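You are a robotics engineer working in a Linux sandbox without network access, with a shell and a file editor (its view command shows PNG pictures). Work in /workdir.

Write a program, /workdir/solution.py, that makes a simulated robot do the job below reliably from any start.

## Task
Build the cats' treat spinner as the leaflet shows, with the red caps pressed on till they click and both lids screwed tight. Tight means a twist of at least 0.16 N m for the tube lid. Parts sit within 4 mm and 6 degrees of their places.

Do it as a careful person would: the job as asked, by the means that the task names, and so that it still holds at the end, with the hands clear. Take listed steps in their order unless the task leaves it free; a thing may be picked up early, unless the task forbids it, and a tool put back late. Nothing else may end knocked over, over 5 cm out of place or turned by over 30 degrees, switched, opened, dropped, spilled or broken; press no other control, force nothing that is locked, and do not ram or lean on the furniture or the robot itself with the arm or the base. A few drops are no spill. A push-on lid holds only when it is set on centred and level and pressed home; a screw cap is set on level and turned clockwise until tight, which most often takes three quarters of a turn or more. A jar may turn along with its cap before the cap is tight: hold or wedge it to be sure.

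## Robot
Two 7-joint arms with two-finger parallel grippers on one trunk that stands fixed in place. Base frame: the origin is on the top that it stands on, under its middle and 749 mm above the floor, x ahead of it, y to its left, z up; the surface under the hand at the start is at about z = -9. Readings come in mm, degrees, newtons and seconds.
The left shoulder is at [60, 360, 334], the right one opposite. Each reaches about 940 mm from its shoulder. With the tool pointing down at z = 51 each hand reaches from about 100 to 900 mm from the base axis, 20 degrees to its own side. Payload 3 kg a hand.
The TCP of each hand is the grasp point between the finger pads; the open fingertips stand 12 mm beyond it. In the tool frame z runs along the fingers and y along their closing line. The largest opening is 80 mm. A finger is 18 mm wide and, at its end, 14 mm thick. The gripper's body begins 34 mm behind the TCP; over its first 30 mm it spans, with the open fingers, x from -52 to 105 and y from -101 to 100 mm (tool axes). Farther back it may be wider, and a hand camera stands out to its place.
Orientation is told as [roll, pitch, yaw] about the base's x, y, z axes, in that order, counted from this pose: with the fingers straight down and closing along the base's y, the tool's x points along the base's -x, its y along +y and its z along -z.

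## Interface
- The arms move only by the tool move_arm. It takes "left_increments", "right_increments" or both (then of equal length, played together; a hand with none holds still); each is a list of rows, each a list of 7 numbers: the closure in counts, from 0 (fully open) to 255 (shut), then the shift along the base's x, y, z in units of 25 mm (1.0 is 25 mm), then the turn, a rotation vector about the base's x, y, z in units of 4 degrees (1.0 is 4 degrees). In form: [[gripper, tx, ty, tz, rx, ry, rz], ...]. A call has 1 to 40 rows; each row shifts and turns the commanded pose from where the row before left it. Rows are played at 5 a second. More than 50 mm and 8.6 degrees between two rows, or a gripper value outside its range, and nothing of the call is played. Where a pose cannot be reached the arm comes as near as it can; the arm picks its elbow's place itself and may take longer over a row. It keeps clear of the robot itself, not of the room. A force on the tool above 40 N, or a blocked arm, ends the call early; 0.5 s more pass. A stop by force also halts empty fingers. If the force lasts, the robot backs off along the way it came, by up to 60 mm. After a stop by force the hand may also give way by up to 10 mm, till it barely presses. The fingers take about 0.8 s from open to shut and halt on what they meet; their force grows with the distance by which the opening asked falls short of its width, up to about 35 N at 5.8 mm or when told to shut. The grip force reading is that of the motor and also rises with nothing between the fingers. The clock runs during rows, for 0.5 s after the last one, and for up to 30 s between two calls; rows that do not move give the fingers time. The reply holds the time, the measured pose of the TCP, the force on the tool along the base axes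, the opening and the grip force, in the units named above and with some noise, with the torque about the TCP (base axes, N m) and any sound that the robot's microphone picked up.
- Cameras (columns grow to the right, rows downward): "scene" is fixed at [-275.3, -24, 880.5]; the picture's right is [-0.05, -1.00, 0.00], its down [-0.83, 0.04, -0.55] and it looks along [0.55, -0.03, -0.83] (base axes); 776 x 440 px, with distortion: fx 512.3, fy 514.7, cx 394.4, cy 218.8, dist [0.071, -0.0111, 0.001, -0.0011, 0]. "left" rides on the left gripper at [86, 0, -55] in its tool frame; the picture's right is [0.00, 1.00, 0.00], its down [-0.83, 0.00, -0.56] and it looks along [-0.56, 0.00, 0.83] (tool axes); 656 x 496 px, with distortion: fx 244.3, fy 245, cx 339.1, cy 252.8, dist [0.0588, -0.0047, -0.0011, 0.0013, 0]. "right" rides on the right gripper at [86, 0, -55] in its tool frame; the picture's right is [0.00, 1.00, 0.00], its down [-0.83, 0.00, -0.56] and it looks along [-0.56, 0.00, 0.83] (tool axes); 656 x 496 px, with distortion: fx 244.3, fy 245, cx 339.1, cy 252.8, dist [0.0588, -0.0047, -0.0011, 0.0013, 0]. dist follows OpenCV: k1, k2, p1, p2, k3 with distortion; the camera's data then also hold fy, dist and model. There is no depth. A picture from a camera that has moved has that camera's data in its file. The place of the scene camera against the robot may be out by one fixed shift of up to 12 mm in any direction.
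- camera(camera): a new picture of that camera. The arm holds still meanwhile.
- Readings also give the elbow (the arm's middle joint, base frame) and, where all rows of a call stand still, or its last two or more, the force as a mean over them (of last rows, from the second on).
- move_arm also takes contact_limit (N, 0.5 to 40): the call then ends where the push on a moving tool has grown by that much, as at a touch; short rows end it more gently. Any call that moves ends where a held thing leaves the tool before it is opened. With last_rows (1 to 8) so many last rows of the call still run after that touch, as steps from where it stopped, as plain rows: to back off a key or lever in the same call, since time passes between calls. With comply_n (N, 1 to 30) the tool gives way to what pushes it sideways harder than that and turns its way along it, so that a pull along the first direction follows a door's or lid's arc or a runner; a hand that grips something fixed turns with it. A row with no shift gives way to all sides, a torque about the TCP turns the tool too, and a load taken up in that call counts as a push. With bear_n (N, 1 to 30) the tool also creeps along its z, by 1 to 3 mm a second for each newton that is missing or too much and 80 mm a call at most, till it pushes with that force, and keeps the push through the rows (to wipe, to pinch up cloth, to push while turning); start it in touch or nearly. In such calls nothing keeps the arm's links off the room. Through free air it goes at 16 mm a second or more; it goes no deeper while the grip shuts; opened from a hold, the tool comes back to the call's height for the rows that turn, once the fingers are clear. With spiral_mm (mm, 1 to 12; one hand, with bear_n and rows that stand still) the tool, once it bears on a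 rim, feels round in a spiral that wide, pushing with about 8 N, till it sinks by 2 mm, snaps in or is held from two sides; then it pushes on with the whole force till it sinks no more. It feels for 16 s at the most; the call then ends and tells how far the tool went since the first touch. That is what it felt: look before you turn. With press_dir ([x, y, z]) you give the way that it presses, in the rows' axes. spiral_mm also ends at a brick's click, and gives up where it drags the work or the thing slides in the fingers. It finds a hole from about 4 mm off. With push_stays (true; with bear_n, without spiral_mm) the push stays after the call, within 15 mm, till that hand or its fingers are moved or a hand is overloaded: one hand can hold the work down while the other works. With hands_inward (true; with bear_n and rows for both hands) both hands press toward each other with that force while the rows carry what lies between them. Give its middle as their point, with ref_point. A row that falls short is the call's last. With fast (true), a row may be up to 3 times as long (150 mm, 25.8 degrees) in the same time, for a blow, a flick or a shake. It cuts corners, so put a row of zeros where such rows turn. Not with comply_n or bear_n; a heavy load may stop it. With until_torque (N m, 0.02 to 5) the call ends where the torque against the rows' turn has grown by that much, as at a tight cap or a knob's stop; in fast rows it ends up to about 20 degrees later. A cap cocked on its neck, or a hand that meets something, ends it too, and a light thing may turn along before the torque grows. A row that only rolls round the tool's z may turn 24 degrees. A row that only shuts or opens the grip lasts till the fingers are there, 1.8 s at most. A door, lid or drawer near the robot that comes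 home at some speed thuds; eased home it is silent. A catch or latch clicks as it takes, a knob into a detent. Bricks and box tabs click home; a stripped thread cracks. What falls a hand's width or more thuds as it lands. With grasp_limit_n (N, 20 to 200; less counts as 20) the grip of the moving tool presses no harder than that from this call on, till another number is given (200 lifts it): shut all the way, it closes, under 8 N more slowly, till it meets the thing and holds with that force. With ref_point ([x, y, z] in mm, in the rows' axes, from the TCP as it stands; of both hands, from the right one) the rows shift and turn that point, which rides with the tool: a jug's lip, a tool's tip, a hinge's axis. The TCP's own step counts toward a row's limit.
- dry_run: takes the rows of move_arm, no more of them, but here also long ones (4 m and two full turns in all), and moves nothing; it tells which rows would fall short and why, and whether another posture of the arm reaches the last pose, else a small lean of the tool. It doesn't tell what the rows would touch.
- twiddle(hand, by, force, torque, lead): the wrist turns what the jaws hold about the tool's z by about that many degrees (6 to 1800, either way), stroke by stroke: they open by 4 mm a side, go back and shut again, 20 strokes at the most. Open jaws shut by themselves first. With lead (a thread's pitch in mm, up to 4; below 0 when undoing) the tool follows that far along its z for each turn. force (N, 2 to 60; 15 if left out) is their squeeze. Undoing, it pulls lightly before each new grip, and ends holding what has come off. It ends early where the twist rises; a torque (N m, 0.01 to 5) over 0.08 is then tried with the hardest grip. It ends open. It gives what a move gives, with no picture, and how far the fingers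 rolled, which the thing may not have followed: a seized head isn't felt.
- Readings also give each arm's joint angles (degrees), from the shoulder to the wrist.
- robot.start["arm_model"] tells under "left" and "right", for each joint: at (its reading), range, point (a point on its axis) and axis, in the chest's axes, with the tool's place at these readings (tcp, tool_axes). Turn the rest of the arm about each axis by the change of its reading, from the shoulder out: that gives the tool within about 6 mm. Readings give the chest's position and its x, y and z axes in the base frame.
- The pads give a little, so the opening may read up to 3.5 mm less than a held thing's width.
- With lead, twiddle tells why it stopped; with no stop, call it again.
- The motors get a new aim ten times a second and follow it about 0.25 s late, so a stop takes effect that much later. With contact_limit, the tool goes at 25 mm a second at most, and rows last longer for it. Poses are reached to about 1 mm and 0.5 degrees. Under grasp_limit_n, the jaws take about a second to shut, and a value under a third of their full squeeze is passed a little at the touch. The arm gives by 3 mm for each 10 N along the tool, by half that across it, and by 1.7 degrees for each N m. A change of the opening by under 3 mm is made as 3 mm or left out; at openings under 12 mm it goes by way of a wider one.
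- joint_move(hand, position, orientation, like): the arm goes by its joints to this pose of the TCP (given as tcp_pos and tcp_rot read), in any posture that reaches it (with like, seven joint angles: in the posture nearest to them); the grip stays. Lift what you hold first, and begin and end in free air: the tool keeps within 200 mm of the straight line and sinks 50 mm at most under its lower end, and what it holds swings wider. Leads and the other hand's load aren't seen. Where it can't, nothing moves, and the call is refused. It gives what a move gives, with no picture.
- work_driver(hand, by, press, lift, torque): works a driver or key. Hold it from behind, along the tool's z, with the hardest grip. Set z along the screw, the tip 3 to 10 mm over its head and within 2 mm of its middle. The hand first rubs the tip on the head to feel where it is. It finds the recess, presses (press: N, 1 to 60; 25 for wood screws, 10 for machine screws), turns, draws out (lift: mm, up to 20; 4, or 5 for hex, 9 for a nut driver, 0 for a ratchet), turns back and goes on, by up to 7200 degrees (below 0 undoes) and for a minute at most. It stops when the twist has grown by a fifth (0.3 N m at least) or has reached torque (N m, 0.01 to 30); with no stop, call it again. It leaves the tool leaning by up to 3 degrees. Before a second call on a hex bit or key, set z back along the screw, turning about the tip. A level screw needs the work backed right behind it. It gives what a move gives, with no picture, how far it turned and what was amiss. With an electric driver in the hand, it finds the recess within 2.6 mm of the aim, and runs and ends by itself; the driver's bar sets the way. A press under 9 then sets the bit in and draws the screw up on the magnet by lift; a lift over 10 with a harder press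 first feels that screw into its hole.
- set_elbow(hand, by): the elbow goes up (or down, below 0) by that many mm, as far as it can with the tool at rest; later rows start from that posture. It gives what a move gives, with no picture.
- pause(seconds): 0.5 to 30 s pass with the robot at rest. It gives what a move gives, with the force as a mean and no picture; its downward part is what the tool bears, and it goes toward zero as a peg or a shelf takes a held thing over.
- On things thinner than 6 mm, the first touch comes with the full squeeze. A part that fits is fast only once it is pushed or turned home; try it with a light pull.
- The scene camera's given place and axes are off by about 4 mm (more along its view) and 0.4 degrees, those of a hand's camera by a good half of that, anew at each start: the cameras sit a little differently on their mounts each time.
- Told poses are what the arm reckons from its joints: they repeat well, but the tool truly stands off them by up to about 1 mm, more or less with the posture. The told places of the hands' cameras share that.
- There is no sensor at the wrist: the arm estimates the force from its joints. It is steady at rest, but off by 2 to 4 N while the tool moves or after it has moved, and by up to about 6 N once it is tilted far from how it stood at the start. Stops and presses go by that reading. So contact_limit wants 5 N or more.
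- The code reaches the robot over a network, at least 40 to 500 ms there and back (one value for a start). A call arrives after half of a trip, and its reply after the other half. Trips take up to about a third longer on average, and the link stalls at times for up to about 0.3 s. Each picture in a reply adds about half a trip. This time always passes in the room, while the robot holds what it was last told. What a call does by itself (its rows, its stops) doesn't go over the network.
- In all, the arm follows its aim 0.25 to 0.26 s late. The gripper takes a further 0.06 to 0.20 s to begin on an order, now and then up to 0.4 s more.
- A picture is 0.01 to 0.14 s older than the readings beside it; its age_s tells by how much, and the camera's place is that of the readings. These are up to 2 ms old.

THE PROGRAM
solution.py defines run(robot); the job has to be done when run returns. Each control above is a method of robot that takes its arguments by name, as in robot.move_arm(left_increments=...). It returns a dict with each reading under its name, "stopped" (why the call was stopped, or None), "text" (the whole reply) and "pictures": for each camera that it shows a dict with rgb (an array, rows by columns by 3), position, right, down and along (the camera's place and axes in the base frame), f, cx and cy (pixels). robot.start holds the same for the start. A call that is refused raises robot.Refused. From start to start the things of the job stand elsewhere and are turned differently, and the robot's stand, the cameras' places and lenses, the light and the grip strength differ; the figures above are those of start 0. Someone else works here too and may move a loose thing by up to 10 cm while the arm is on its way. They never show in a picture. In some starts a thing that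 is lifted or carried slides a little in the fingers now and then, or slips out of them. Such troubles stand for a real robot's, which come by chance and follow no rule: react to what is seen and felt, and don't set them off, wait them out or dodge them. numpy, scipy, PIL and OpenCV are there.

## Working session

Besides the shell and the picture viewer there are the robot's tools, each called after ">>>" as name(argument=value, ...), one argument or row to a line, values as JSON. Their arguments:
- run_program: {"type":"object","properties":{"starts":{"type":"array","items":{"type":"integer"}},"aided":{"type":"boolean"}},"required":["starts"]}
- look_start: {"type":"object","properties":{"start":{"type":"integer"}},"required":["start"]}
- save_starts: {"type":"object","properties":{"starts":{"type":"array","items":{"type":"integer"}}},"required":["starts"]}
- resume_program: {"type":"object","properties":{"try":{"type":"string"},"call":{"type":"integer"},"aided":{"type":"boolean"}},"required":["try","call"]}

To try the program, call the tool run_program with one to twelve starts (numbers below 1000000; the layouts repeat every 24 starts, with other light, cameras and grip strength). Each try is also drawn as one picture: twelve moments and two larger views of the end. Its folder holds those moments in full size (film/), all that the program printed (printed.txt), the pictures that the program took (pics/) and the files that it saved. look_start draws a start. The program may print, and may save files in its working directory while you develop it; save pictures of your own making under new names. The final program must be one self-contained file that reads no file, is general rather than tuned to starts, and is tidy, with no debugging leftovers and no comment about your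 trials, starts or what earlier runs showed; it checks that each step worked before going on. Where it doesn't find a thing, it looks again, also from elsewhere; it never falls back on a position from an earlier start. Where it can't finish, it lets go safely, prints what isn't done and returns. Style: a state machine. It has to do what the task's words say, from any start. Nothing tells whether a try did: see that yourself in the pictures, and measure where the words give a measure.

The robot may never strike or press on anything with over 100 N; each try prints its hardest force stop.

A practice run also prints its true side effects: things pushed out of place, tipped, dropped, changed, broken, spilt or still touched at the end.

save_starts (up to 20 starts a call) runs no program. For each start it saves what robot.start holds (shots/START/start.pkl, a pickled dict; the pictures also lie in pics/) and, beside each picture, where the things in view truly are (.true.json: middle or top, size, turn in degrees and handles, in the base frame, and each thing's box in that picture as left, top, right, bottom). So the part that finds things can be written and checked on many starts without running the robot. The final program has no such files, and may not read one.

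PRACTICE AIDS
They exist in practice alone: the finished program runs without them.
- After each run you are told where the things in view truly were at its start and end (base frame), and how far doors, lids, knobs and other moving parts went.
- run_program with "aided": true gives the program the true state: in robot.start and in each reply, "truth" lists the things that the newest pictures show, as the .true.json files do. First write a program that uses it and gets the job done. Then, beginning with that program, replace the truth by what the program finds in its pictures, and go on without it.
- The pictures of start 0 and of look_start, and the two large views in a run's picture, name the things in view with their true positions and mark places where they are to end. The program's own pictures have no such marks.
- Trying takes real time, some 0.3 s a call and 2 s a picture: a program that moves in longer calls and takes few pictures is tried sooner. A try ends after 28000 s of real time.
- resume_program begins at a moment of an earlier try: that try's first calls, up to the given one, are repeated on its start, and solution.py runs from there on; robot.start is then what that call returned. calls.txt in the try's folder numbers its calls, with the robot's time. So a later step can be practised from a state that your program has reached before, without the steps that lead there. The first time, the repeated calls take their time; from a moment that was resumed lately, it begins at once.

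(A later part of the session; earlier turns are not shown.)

View /workdir/runs/041_start3009/film.png

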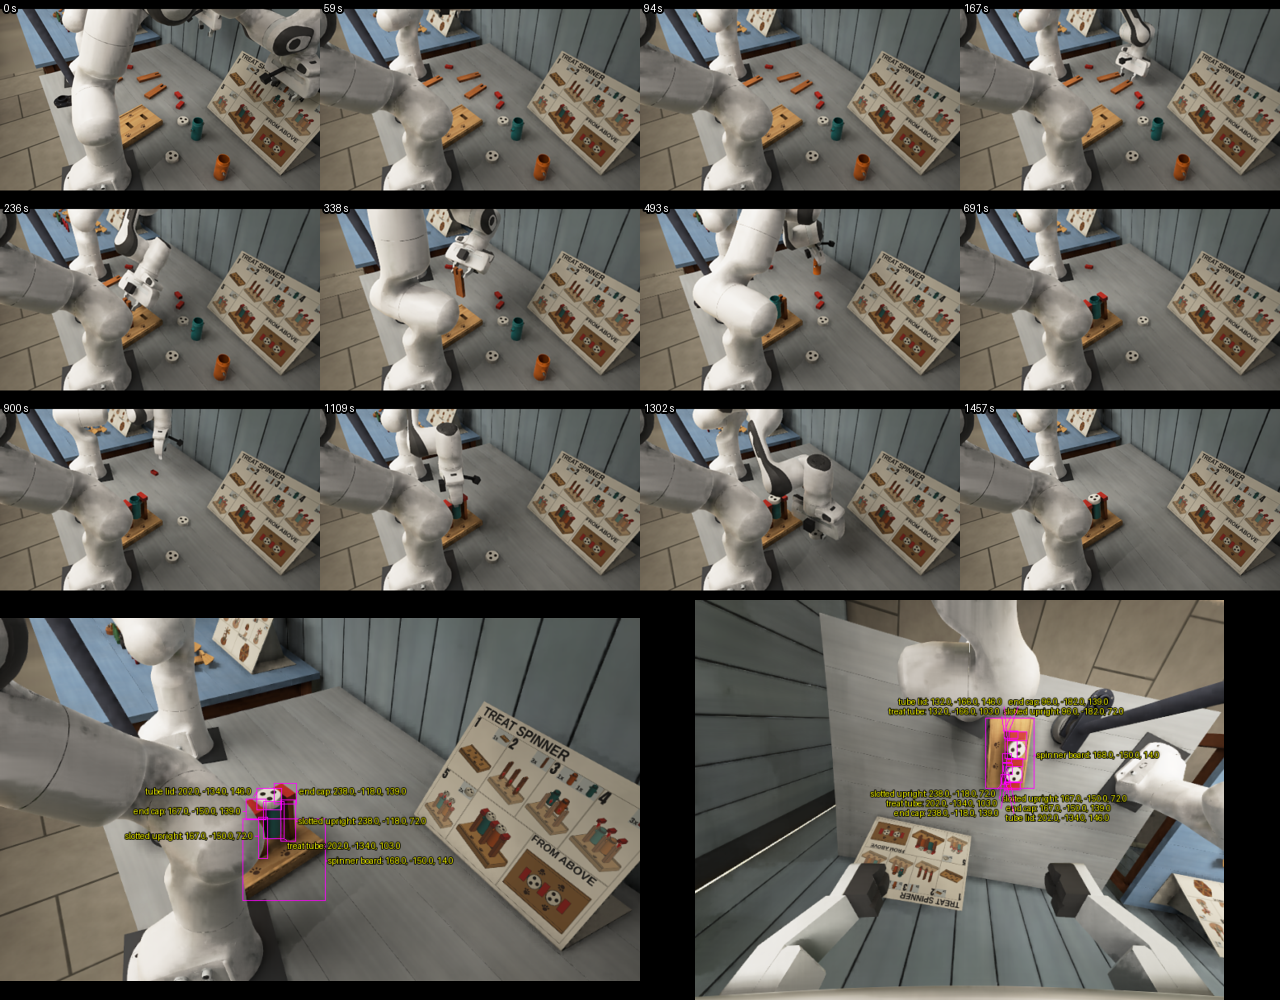

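View /workdir/runs/041_start3010/film.png

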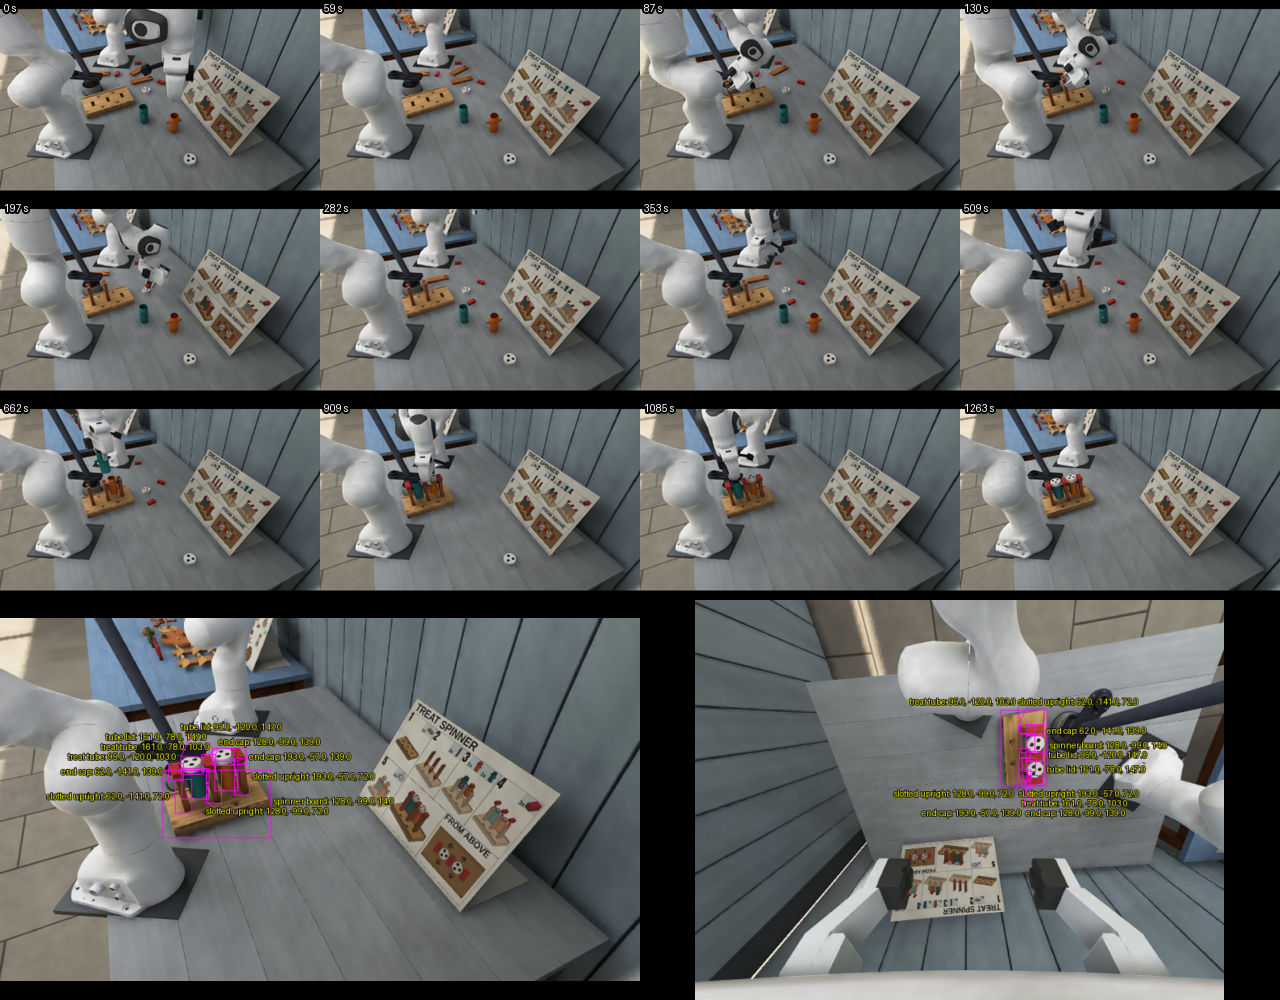

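```bash
cd /workdir && cat > dev/around.py <<'E'
import sys,glob,os,re
from PIL import Image,ImageDraw
# usage: out run_start:t[:before:after] ...
rows=[]
for a in sys.argv[2:]:
    d,t,*r=a.split(':'); t=float(t); d='runs/'+d
    L={int(l.split()[0]):float(l.split()[1]) for l in open(d+'/calls.txt')}
    P=sorted((int(os.path.basename(p).split('_')[0]),p) for p in glob.glob(d+'/pics/*.png'))
    P=[(L.get(n,0),p) for n,p in P if n]
    i=next(k for k,(tt,p) in enumerate(P) if tt>=t)
    offs=[int(x) for x in r[0].split(',')] if r else [-3,-2,-1,8,11]
    rows.append([(d[5:],P[min(i+o,len(P)-1)]) for o in offs])
W,H=328,248
im=Image.new('RGB',(W*max(map(len,rows)),H*len(rows)))
dr=ImageDraw.Draw(im)
for y,row in enumerate(rows):
    for x,(d,(tt,p)) in enumerate(row):
        im.paste(Image.open(p).resize((W,H)),(x*W,y*H)); dr.text((x*W+3,y*H+3),f'{d} {tt}s {os.path.basename(p)}',fill=(255,255,0))
im.save(sys.argv[1])
E
python3 dev/around.py /tmp/a.png 041_start3007:198 041_start3009:78 041_start3009:715 041_start3009:835 041_start3009:1204
python3 dev/around.py /tmp/b.png 041_start3010:264 041_start3010:509 041_start3012:399 041_start3012:618:-3,-2,-1,1,4 041_start3009:283:-3,-2,-1,1,4
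for a in 3007:170:200 3009:55:80 3009:690:716 3009:805:836 3009:1175:1205 3010:235:265 3010:480:510 3012:370:400; do IFS=: read s a b <<< $a; echo -n "$s: "; awk -v a=$a -v b=$b '$2>=a&&$2<=b{printf "%s:%s:%s ",$1,$2,substr($4,1,3)}' runs/041_start$s/calls.txt; echo; done
```

```text
3007: 86:171.5:joi 87:173.8:joi 88:175.1:pau 89:175.2:cam 90:177.3:mov 91:178.6:pau 92:178.8:cam 93:181.6:mov 94:182.9:mov 95:185.6:mov 96:187.1:joi 97:189.1:joi 98:190.4:pau 99:190.6:cam 100:191.9:mov 101:195.4:mov 102:196.9:mov 103:198.6:joi 
3009: 26:58.6:mov 27:61.3:joi 28:62.5:pau 29:62.5:cam 30:64.8:mov 31:65.9:pau 32:66.0:cam 33:68.7:mov 34:70.3:mov 35:73.0:mov 36:76.3:mov 37:78.8:joi 
3009: 363:690.1:joi 364:691.0:mov 365:693.2:joi 366:695.5:joi 367:696.6:pau 368:696.6:cam 369:698.3:mov 370:699.5:pau 371:699.5:cam 372:702.1:mov 373:703.3:mov 374:705.8:mov 375:706.9:joi 376:708.1:joi 377:711.3:mov 378:712.8:mov 379:715.5:joi 
3009: 426:807.7:joi 427:811.0:joi 428:812.9:mov 429:815.0:joi 430:817.0:joi 431:818.2:pau 432:818.2:cam 433:820.1:mov 434:821.2:pau 435:821.3:cam 436:823.9:mov 437:825.1:mov 438:827.6:mov 439:829.0:joi 440:832.2:mov 441:833.7:mov 442:835.7:joi 
3009: 604:1175.0:mov 605:1176.1:pau 606:1176.2:cam 607:1178.3:mov 608:1179.8:mov 609:1182.2:joi 610:1183.4:pau 611:1183.4:cam 612:1185.5:mov 613:1186.7:pau 614:1186.7:cam 615:1189.6:mov 616:1191.2:mov 617:1193.8:mov 618:1197.2:mov 619:1199.1:joi 620:1201.2:joi 621:1202.4:mov 622:1204.3:joi 
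3010: 115:237.2:mov 116:239.0:mov 117:240.1:joi 118:241.6:joi 119:243.2:joi 120:244.4:joi 121:245.6:pau 122:245.7:cam 123:247.5:mov 124:248.7:pau 125:248.7:cam 126:251.4:mov 127:253.1:mov 128:255.6:mov 129:257.5:joi 130:260.9:mov 131:262.2:mov 132:264.3:joi 
3010: 235:480.5:joi 236:483.2:joi 237:484.3:mov 238:486.2:joi 239:488.1:joi 240:489.2:pau 241:489.3:cam 242:491.6:mov 243:492.7:pau 244:492.8:cam 245:495.7:mov 246:497.3:mov 247:498.8:mov 248:502.2:mov 249:504.1:joi 250:505.8:joi 251:506.9:mov 252:509.1:joi 
3012: 179:370.3:joi 180:373.5:joi 181:374.8:pau 182:375.1:cam 183:377.1:mov 184:378.5:pau 185:378.8:cam 186:381.8:mov 187:383.5:mov 188:386.3:mov 189:389.6:joi 190:392.9:mov 191:395.7:joi 192:397.1:mov 193:399.4:joi 
```

View /tmp/a.png

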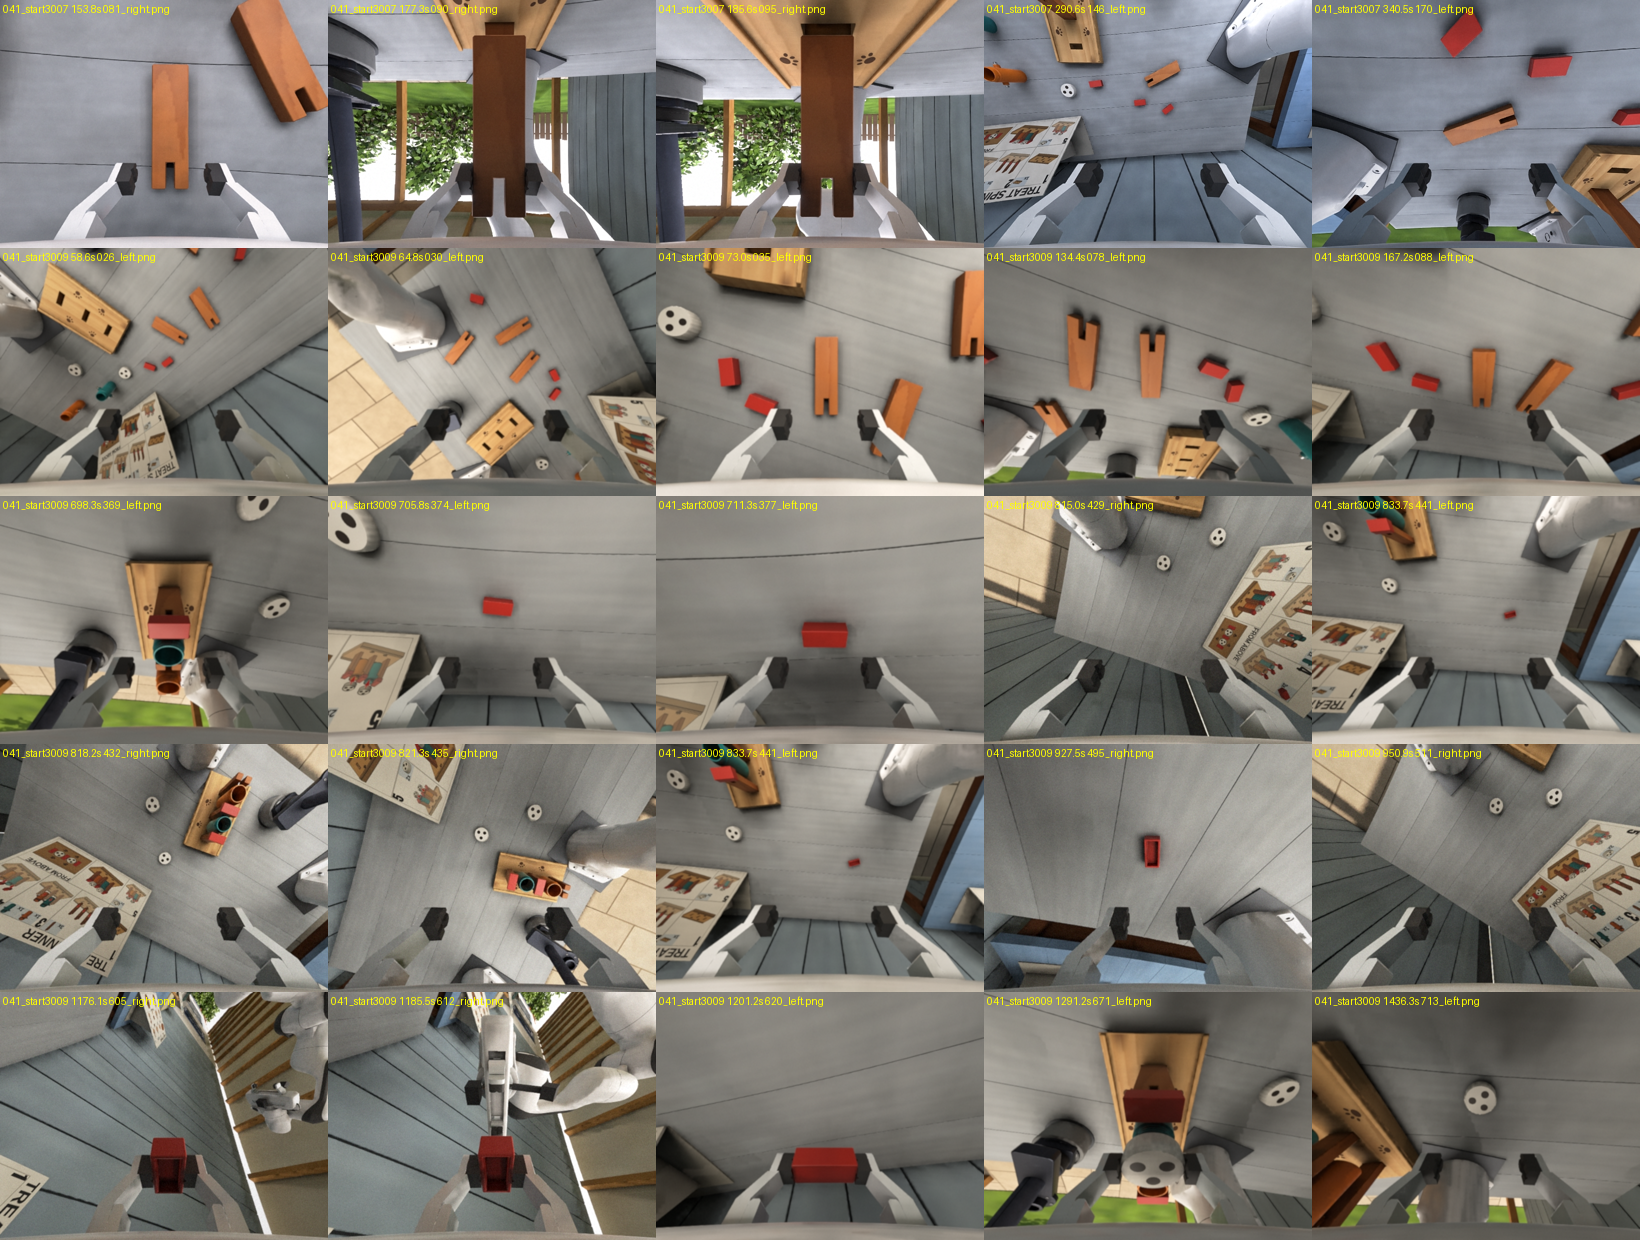

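View /tmp/b.png

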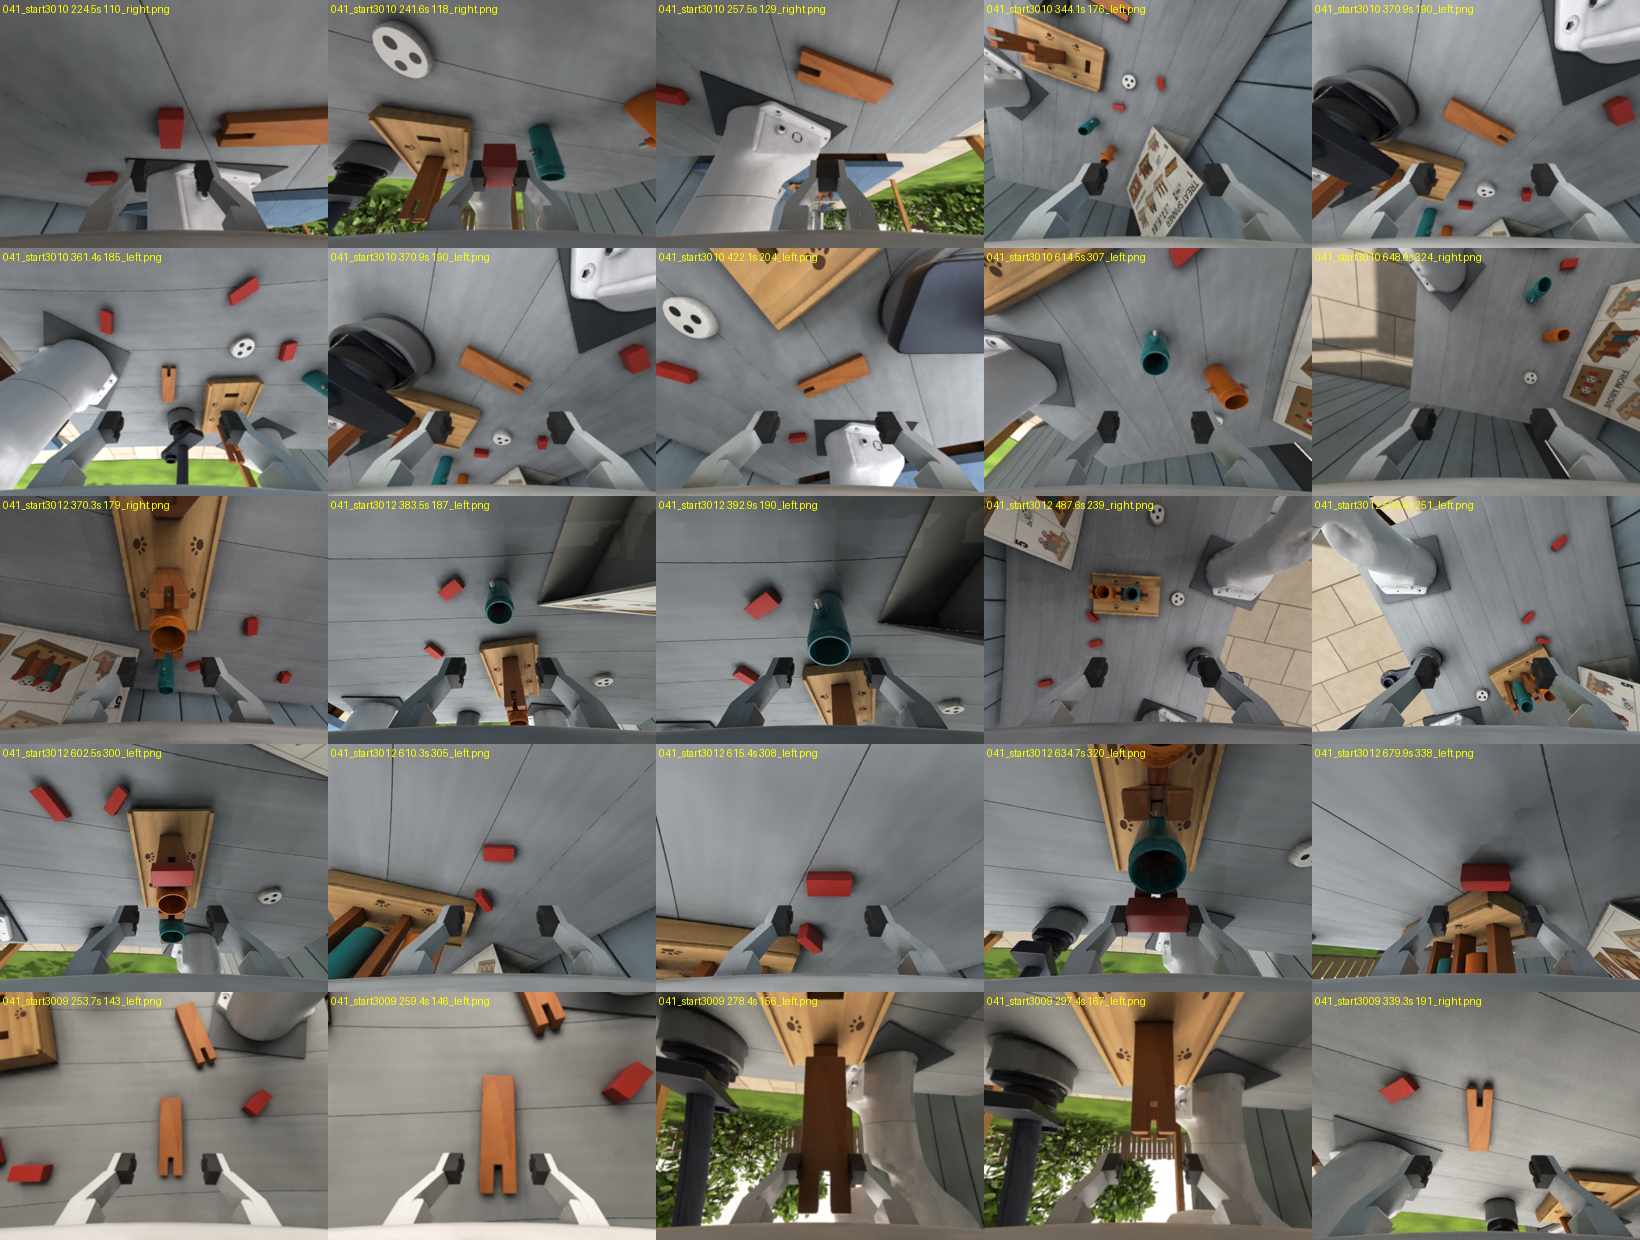

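```bash
cd /workdir && python3 - <<'E'
s=open('dev/around.py').read()
s=s.replace("""    L={int(l.split()[0]):float(l.split()[1]) for l in open(d+'/calls.txt')}
""","""    L=[float(l.split()[1]) for l in open(d+'/calls.txt') if l.split()[3]=='camera']
""").replace("    P=[(L.get(n,0),p) for n,p in P if n]\n","    P=[p for n,p in P if n]; assert len(P)==len(L),(len(P),len(L)); P=list(zip(L,P))\n")
open('dev/around.py','w').write(s)
E
python3 dev/around.py /tmp/a.png 041_start3007:198:-2,-1,4,8 041_start3009:78:-2,-1,4,8 041_start3009:715:-2,-1,4,8 041_start3009:835:-2,-1,4,8 041_start3009:1204:-2,-1,0,8
python3 dev/around.py /tmp/b.png 041_start3010:264:-2,-1,6,8 041_start3010:509:-2,-1,0,8 041_start3012:399:-2,-1,5,8 041_start3012:618:-2,-1,1,4 041_start3009:283:-2,-1,1,4
```

```text
(no output)
```

View /tmp/a.png

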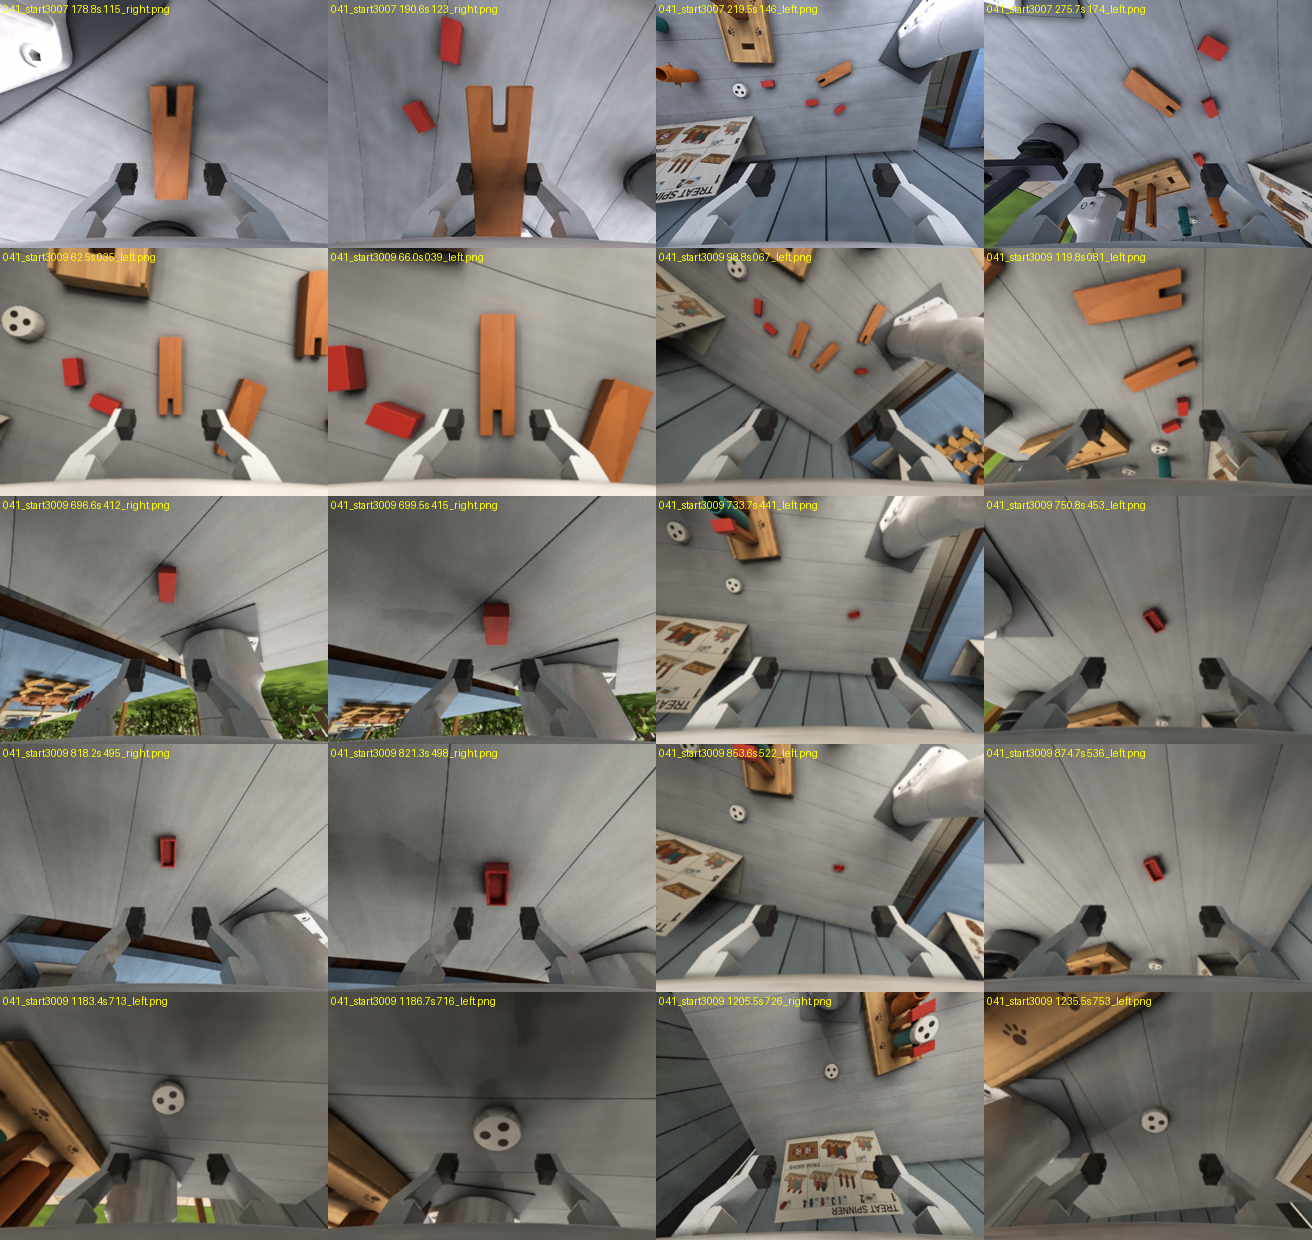

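View /tmp/b.png

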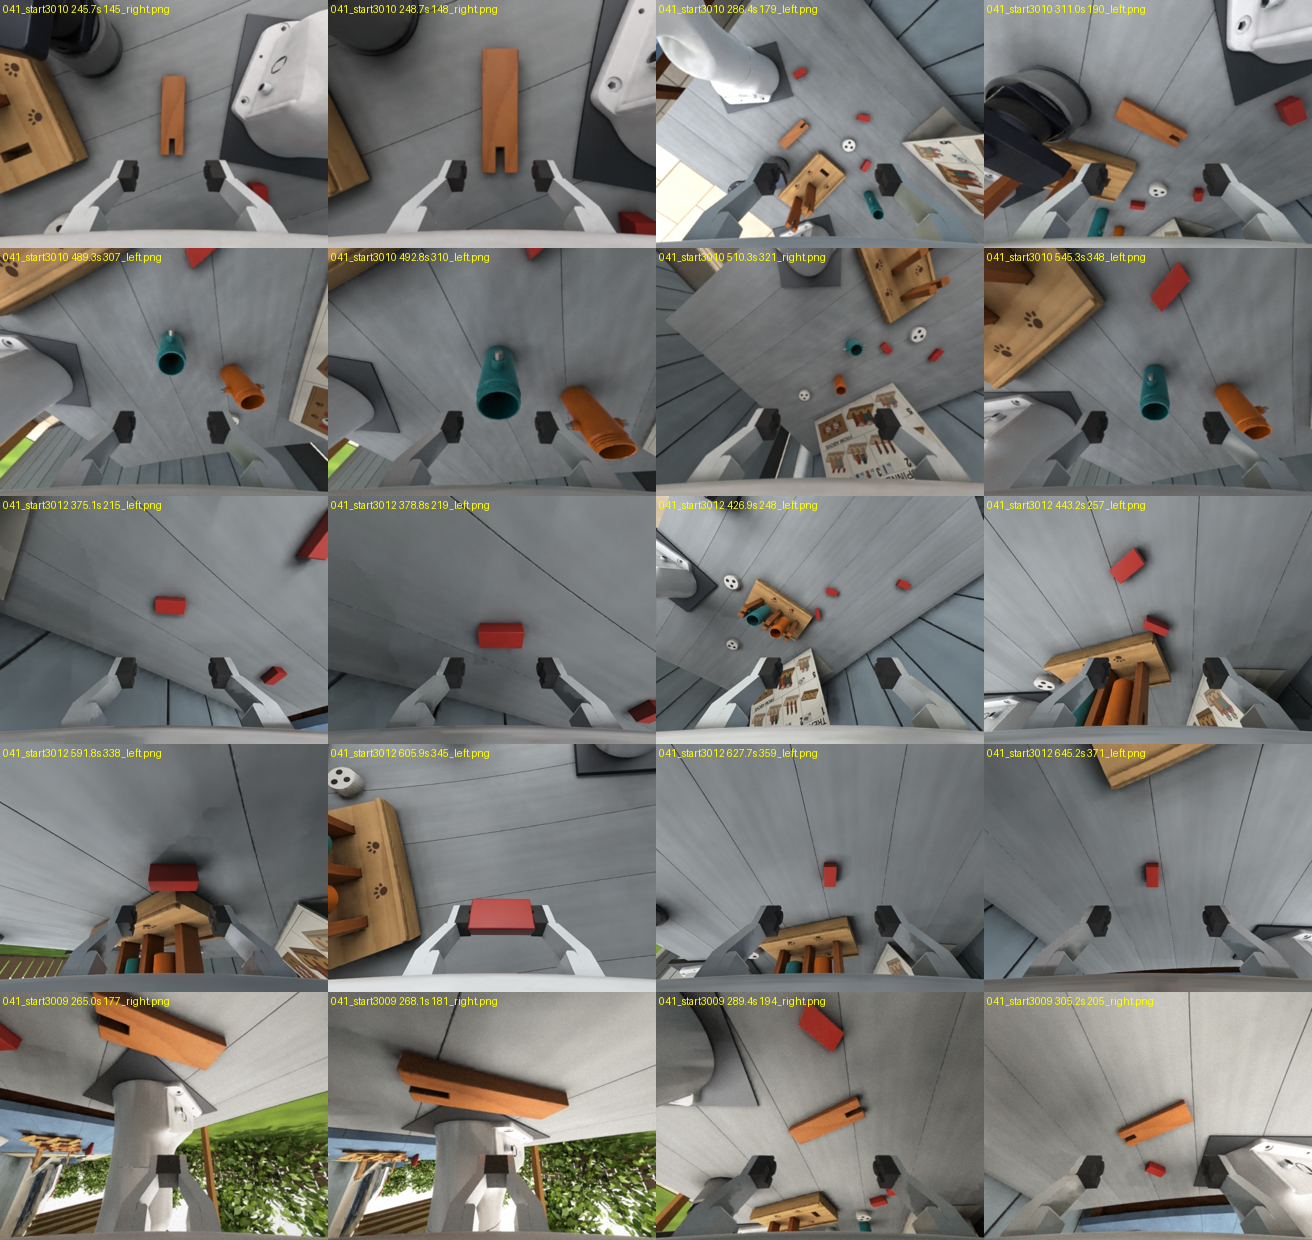

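```bash
cd /workdir && cp solution.py dev/final_candidate.py && md5sum solution.py && cat > solution.py <<'E'
def run(robot):
    s = robot.start
    print({k: s.get(k) for k in ("time", "stopped", "heard", "left_opening", "right_opening", "left_tcp_pos", "right_tcp_pos")})
E
```

```text
fc0f0a0a77bac2a44d2ee0a47d5ee376  solution.py
```

>>> resume_program(
  try="041_start3007",
  call=101,
)

```text
start 3007: the program ran to its end; ended at 210 s after 0 calls; force stops 0; side effects: none; picture: runs/042_start3007/film.png
truly, at the start (base frame, mm): spinner board middle [266.0, -203.0, 11.0], turned -152.0 degrees; slotted upright middle [99.0, 150.0, 2.0], turned 60.0 degrees; slotted upright middle [225.0, 94.0, 2.0], turned 34.0 degrees; slotted upright middle [134.0, -96.0, 2.0], turned 59.0 degrees; treat tube middle [412.0, -436.0, 42.0], turned -25.0 degrees; treat tube middle [530.0, -336.0, 42.0], turned -147.0 degrees; end cap middle [422.0, -80.0, 3.0], turned 34.0 degrees; end cap middle [409.0, 103.0, 3.0], turned -148.0 degrees; end cap middle [381.0, 220.0, 3.0], turned -114.0 degrees; tube lid middle [497.0, -167.0, 2.0], turned -157.0 degrees; tube lid middle [473.0, -538.0, 2.0], turned -103.0 degrees; leaflet middle [774.0, -219.0, 127.0], turned -56.0 degrees
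truly, at the end (base frame, mm): spinner board middle [265.0, -204.0, 11.0], turned -151.0 degrees; slotted upright middle [279.0, 141.0, 2.0], turned -45.0 degrees; slotted upright middle [265.0, -204.0, 69.0], turned -151.0 degrees; slotted upright middle [197.0, -242.0, 69.0], turned -151.0 degrees; treat tube middle [412.0, -436.0, 42.0], turned -25.0 degrees; treat tube middle [530.0, -336.0, 42.0], turned -147.0 degrees; end cap middle [422.0, -80.0, 3.0], turned 34.0 degrees; end cap middle [409.0, 103.0, 3.0], turned -148.0 degrees; end cap middle [381.0, 220.0, 3.0], turned -114.0 degrees; tube lid middle [497.0, -167.0, 2.0], turned -157.0 degrees; tube lid middle [473.0, -538.0, 2.0], turned -103.0 degrees
{'time': 209.7, 'stopped': None, 'heard': None, 'left_opening': 52.0, 'right_opening': 0.0, 'left_tcp_pos': [181.0, 303.9, 704.2], 'right_tcp_pos': [280.4, 140.0, 211.5]}
```

>>> resume_program(
  try="041_start3009",
  call=35,
)

```text
start 3009: the program ran to its end; ended at 73 s after 0 calls; force stops 0; side effects: none; picture: runs/043_start3009/film.png
truly, at the start (base frame, mm): spinner board middle [169.0, -149.0, 14.0], turned -155.0 degrees; slotted upright middle [141.0, 231.0, 5.0], turned 30.0 degrees; slotted upright middle [353.0, 219.0, 5.0], turned 10.0 degrees; slotted upright middle [351.0, 78.0, 5.0], turned 31.0 degrees; treat tube middle [425.0, -275.0, 45.0], turned -161.0 degrees; treat tube middle [429.0, -467.0, 45.0], turned 70.0 degrees; end cap middle [266.0, 364.0, 6.0], turned 56.0 degrees; end cap middle [452.0, 8.0, 6.0], turned 9.0 degrees; end cap middle [433.0, -68.0, 6.0], turned 128.0 degrees; tube lid middle [405.0, -177.0, 5.0], turned -122.0 degrees; tube lid middle [293.0, -347.0, 5.0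], turned 104.0 degrees; leaflet middle [687.0, -305.0, 130.0], turned -79.0 degrees
truly, at the end (base frame, mm): spinner board middle [169.0, -149.0, 14.0], turned -155.0 degrees; slotted upright middle [141.0, 231.0, 5.0], turned 30.0 degrees; slotted upright middle [353.0, 219.0, 5.0], turned 10.0 degrees; slotted upright middle [394.0, 104.0, 5.0], turned 28.0 degrees; treat tube middle [425.0, -275.0, 45.0], turned -161.0 degrees; treat tube middle [429.0, -467.0, 45.0], turned 70.0 degrees; end cap middle [266.0, 364.0, 6.0], turned 56.0 degrees; end cap middle [452.0, 8.0, 6.0], turned 9.0 degrees; end cap middle [433.0, -68.0, 6.0], turned 128.0 degrees; tube lid middle [405.0, -177.0, 5.0], turned -122.0 degrees; tube lid middle [293.0, -347.0, 5.0], turned 104.0 degrees
{'time': 73.0, 'stopped': 'stopped in row 10 (left hand): the held thing left the tool; the commanded pose is now the measured one', 'heard': None, 'left_opening': 14.3, 'right_opening': 80.0, 'left_tcp_pos': [386.2, 99.2, 129.2], 'right_tcp_pos': [181.0, -303.6, 704.4]}
```

```bash
cd /workdir && cp dev/final_candidate.py solution.py && md5sum solution.py
```

```text
fc0f0a0a77bac2a44d2ee0a47d5ee376  solution.py
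```

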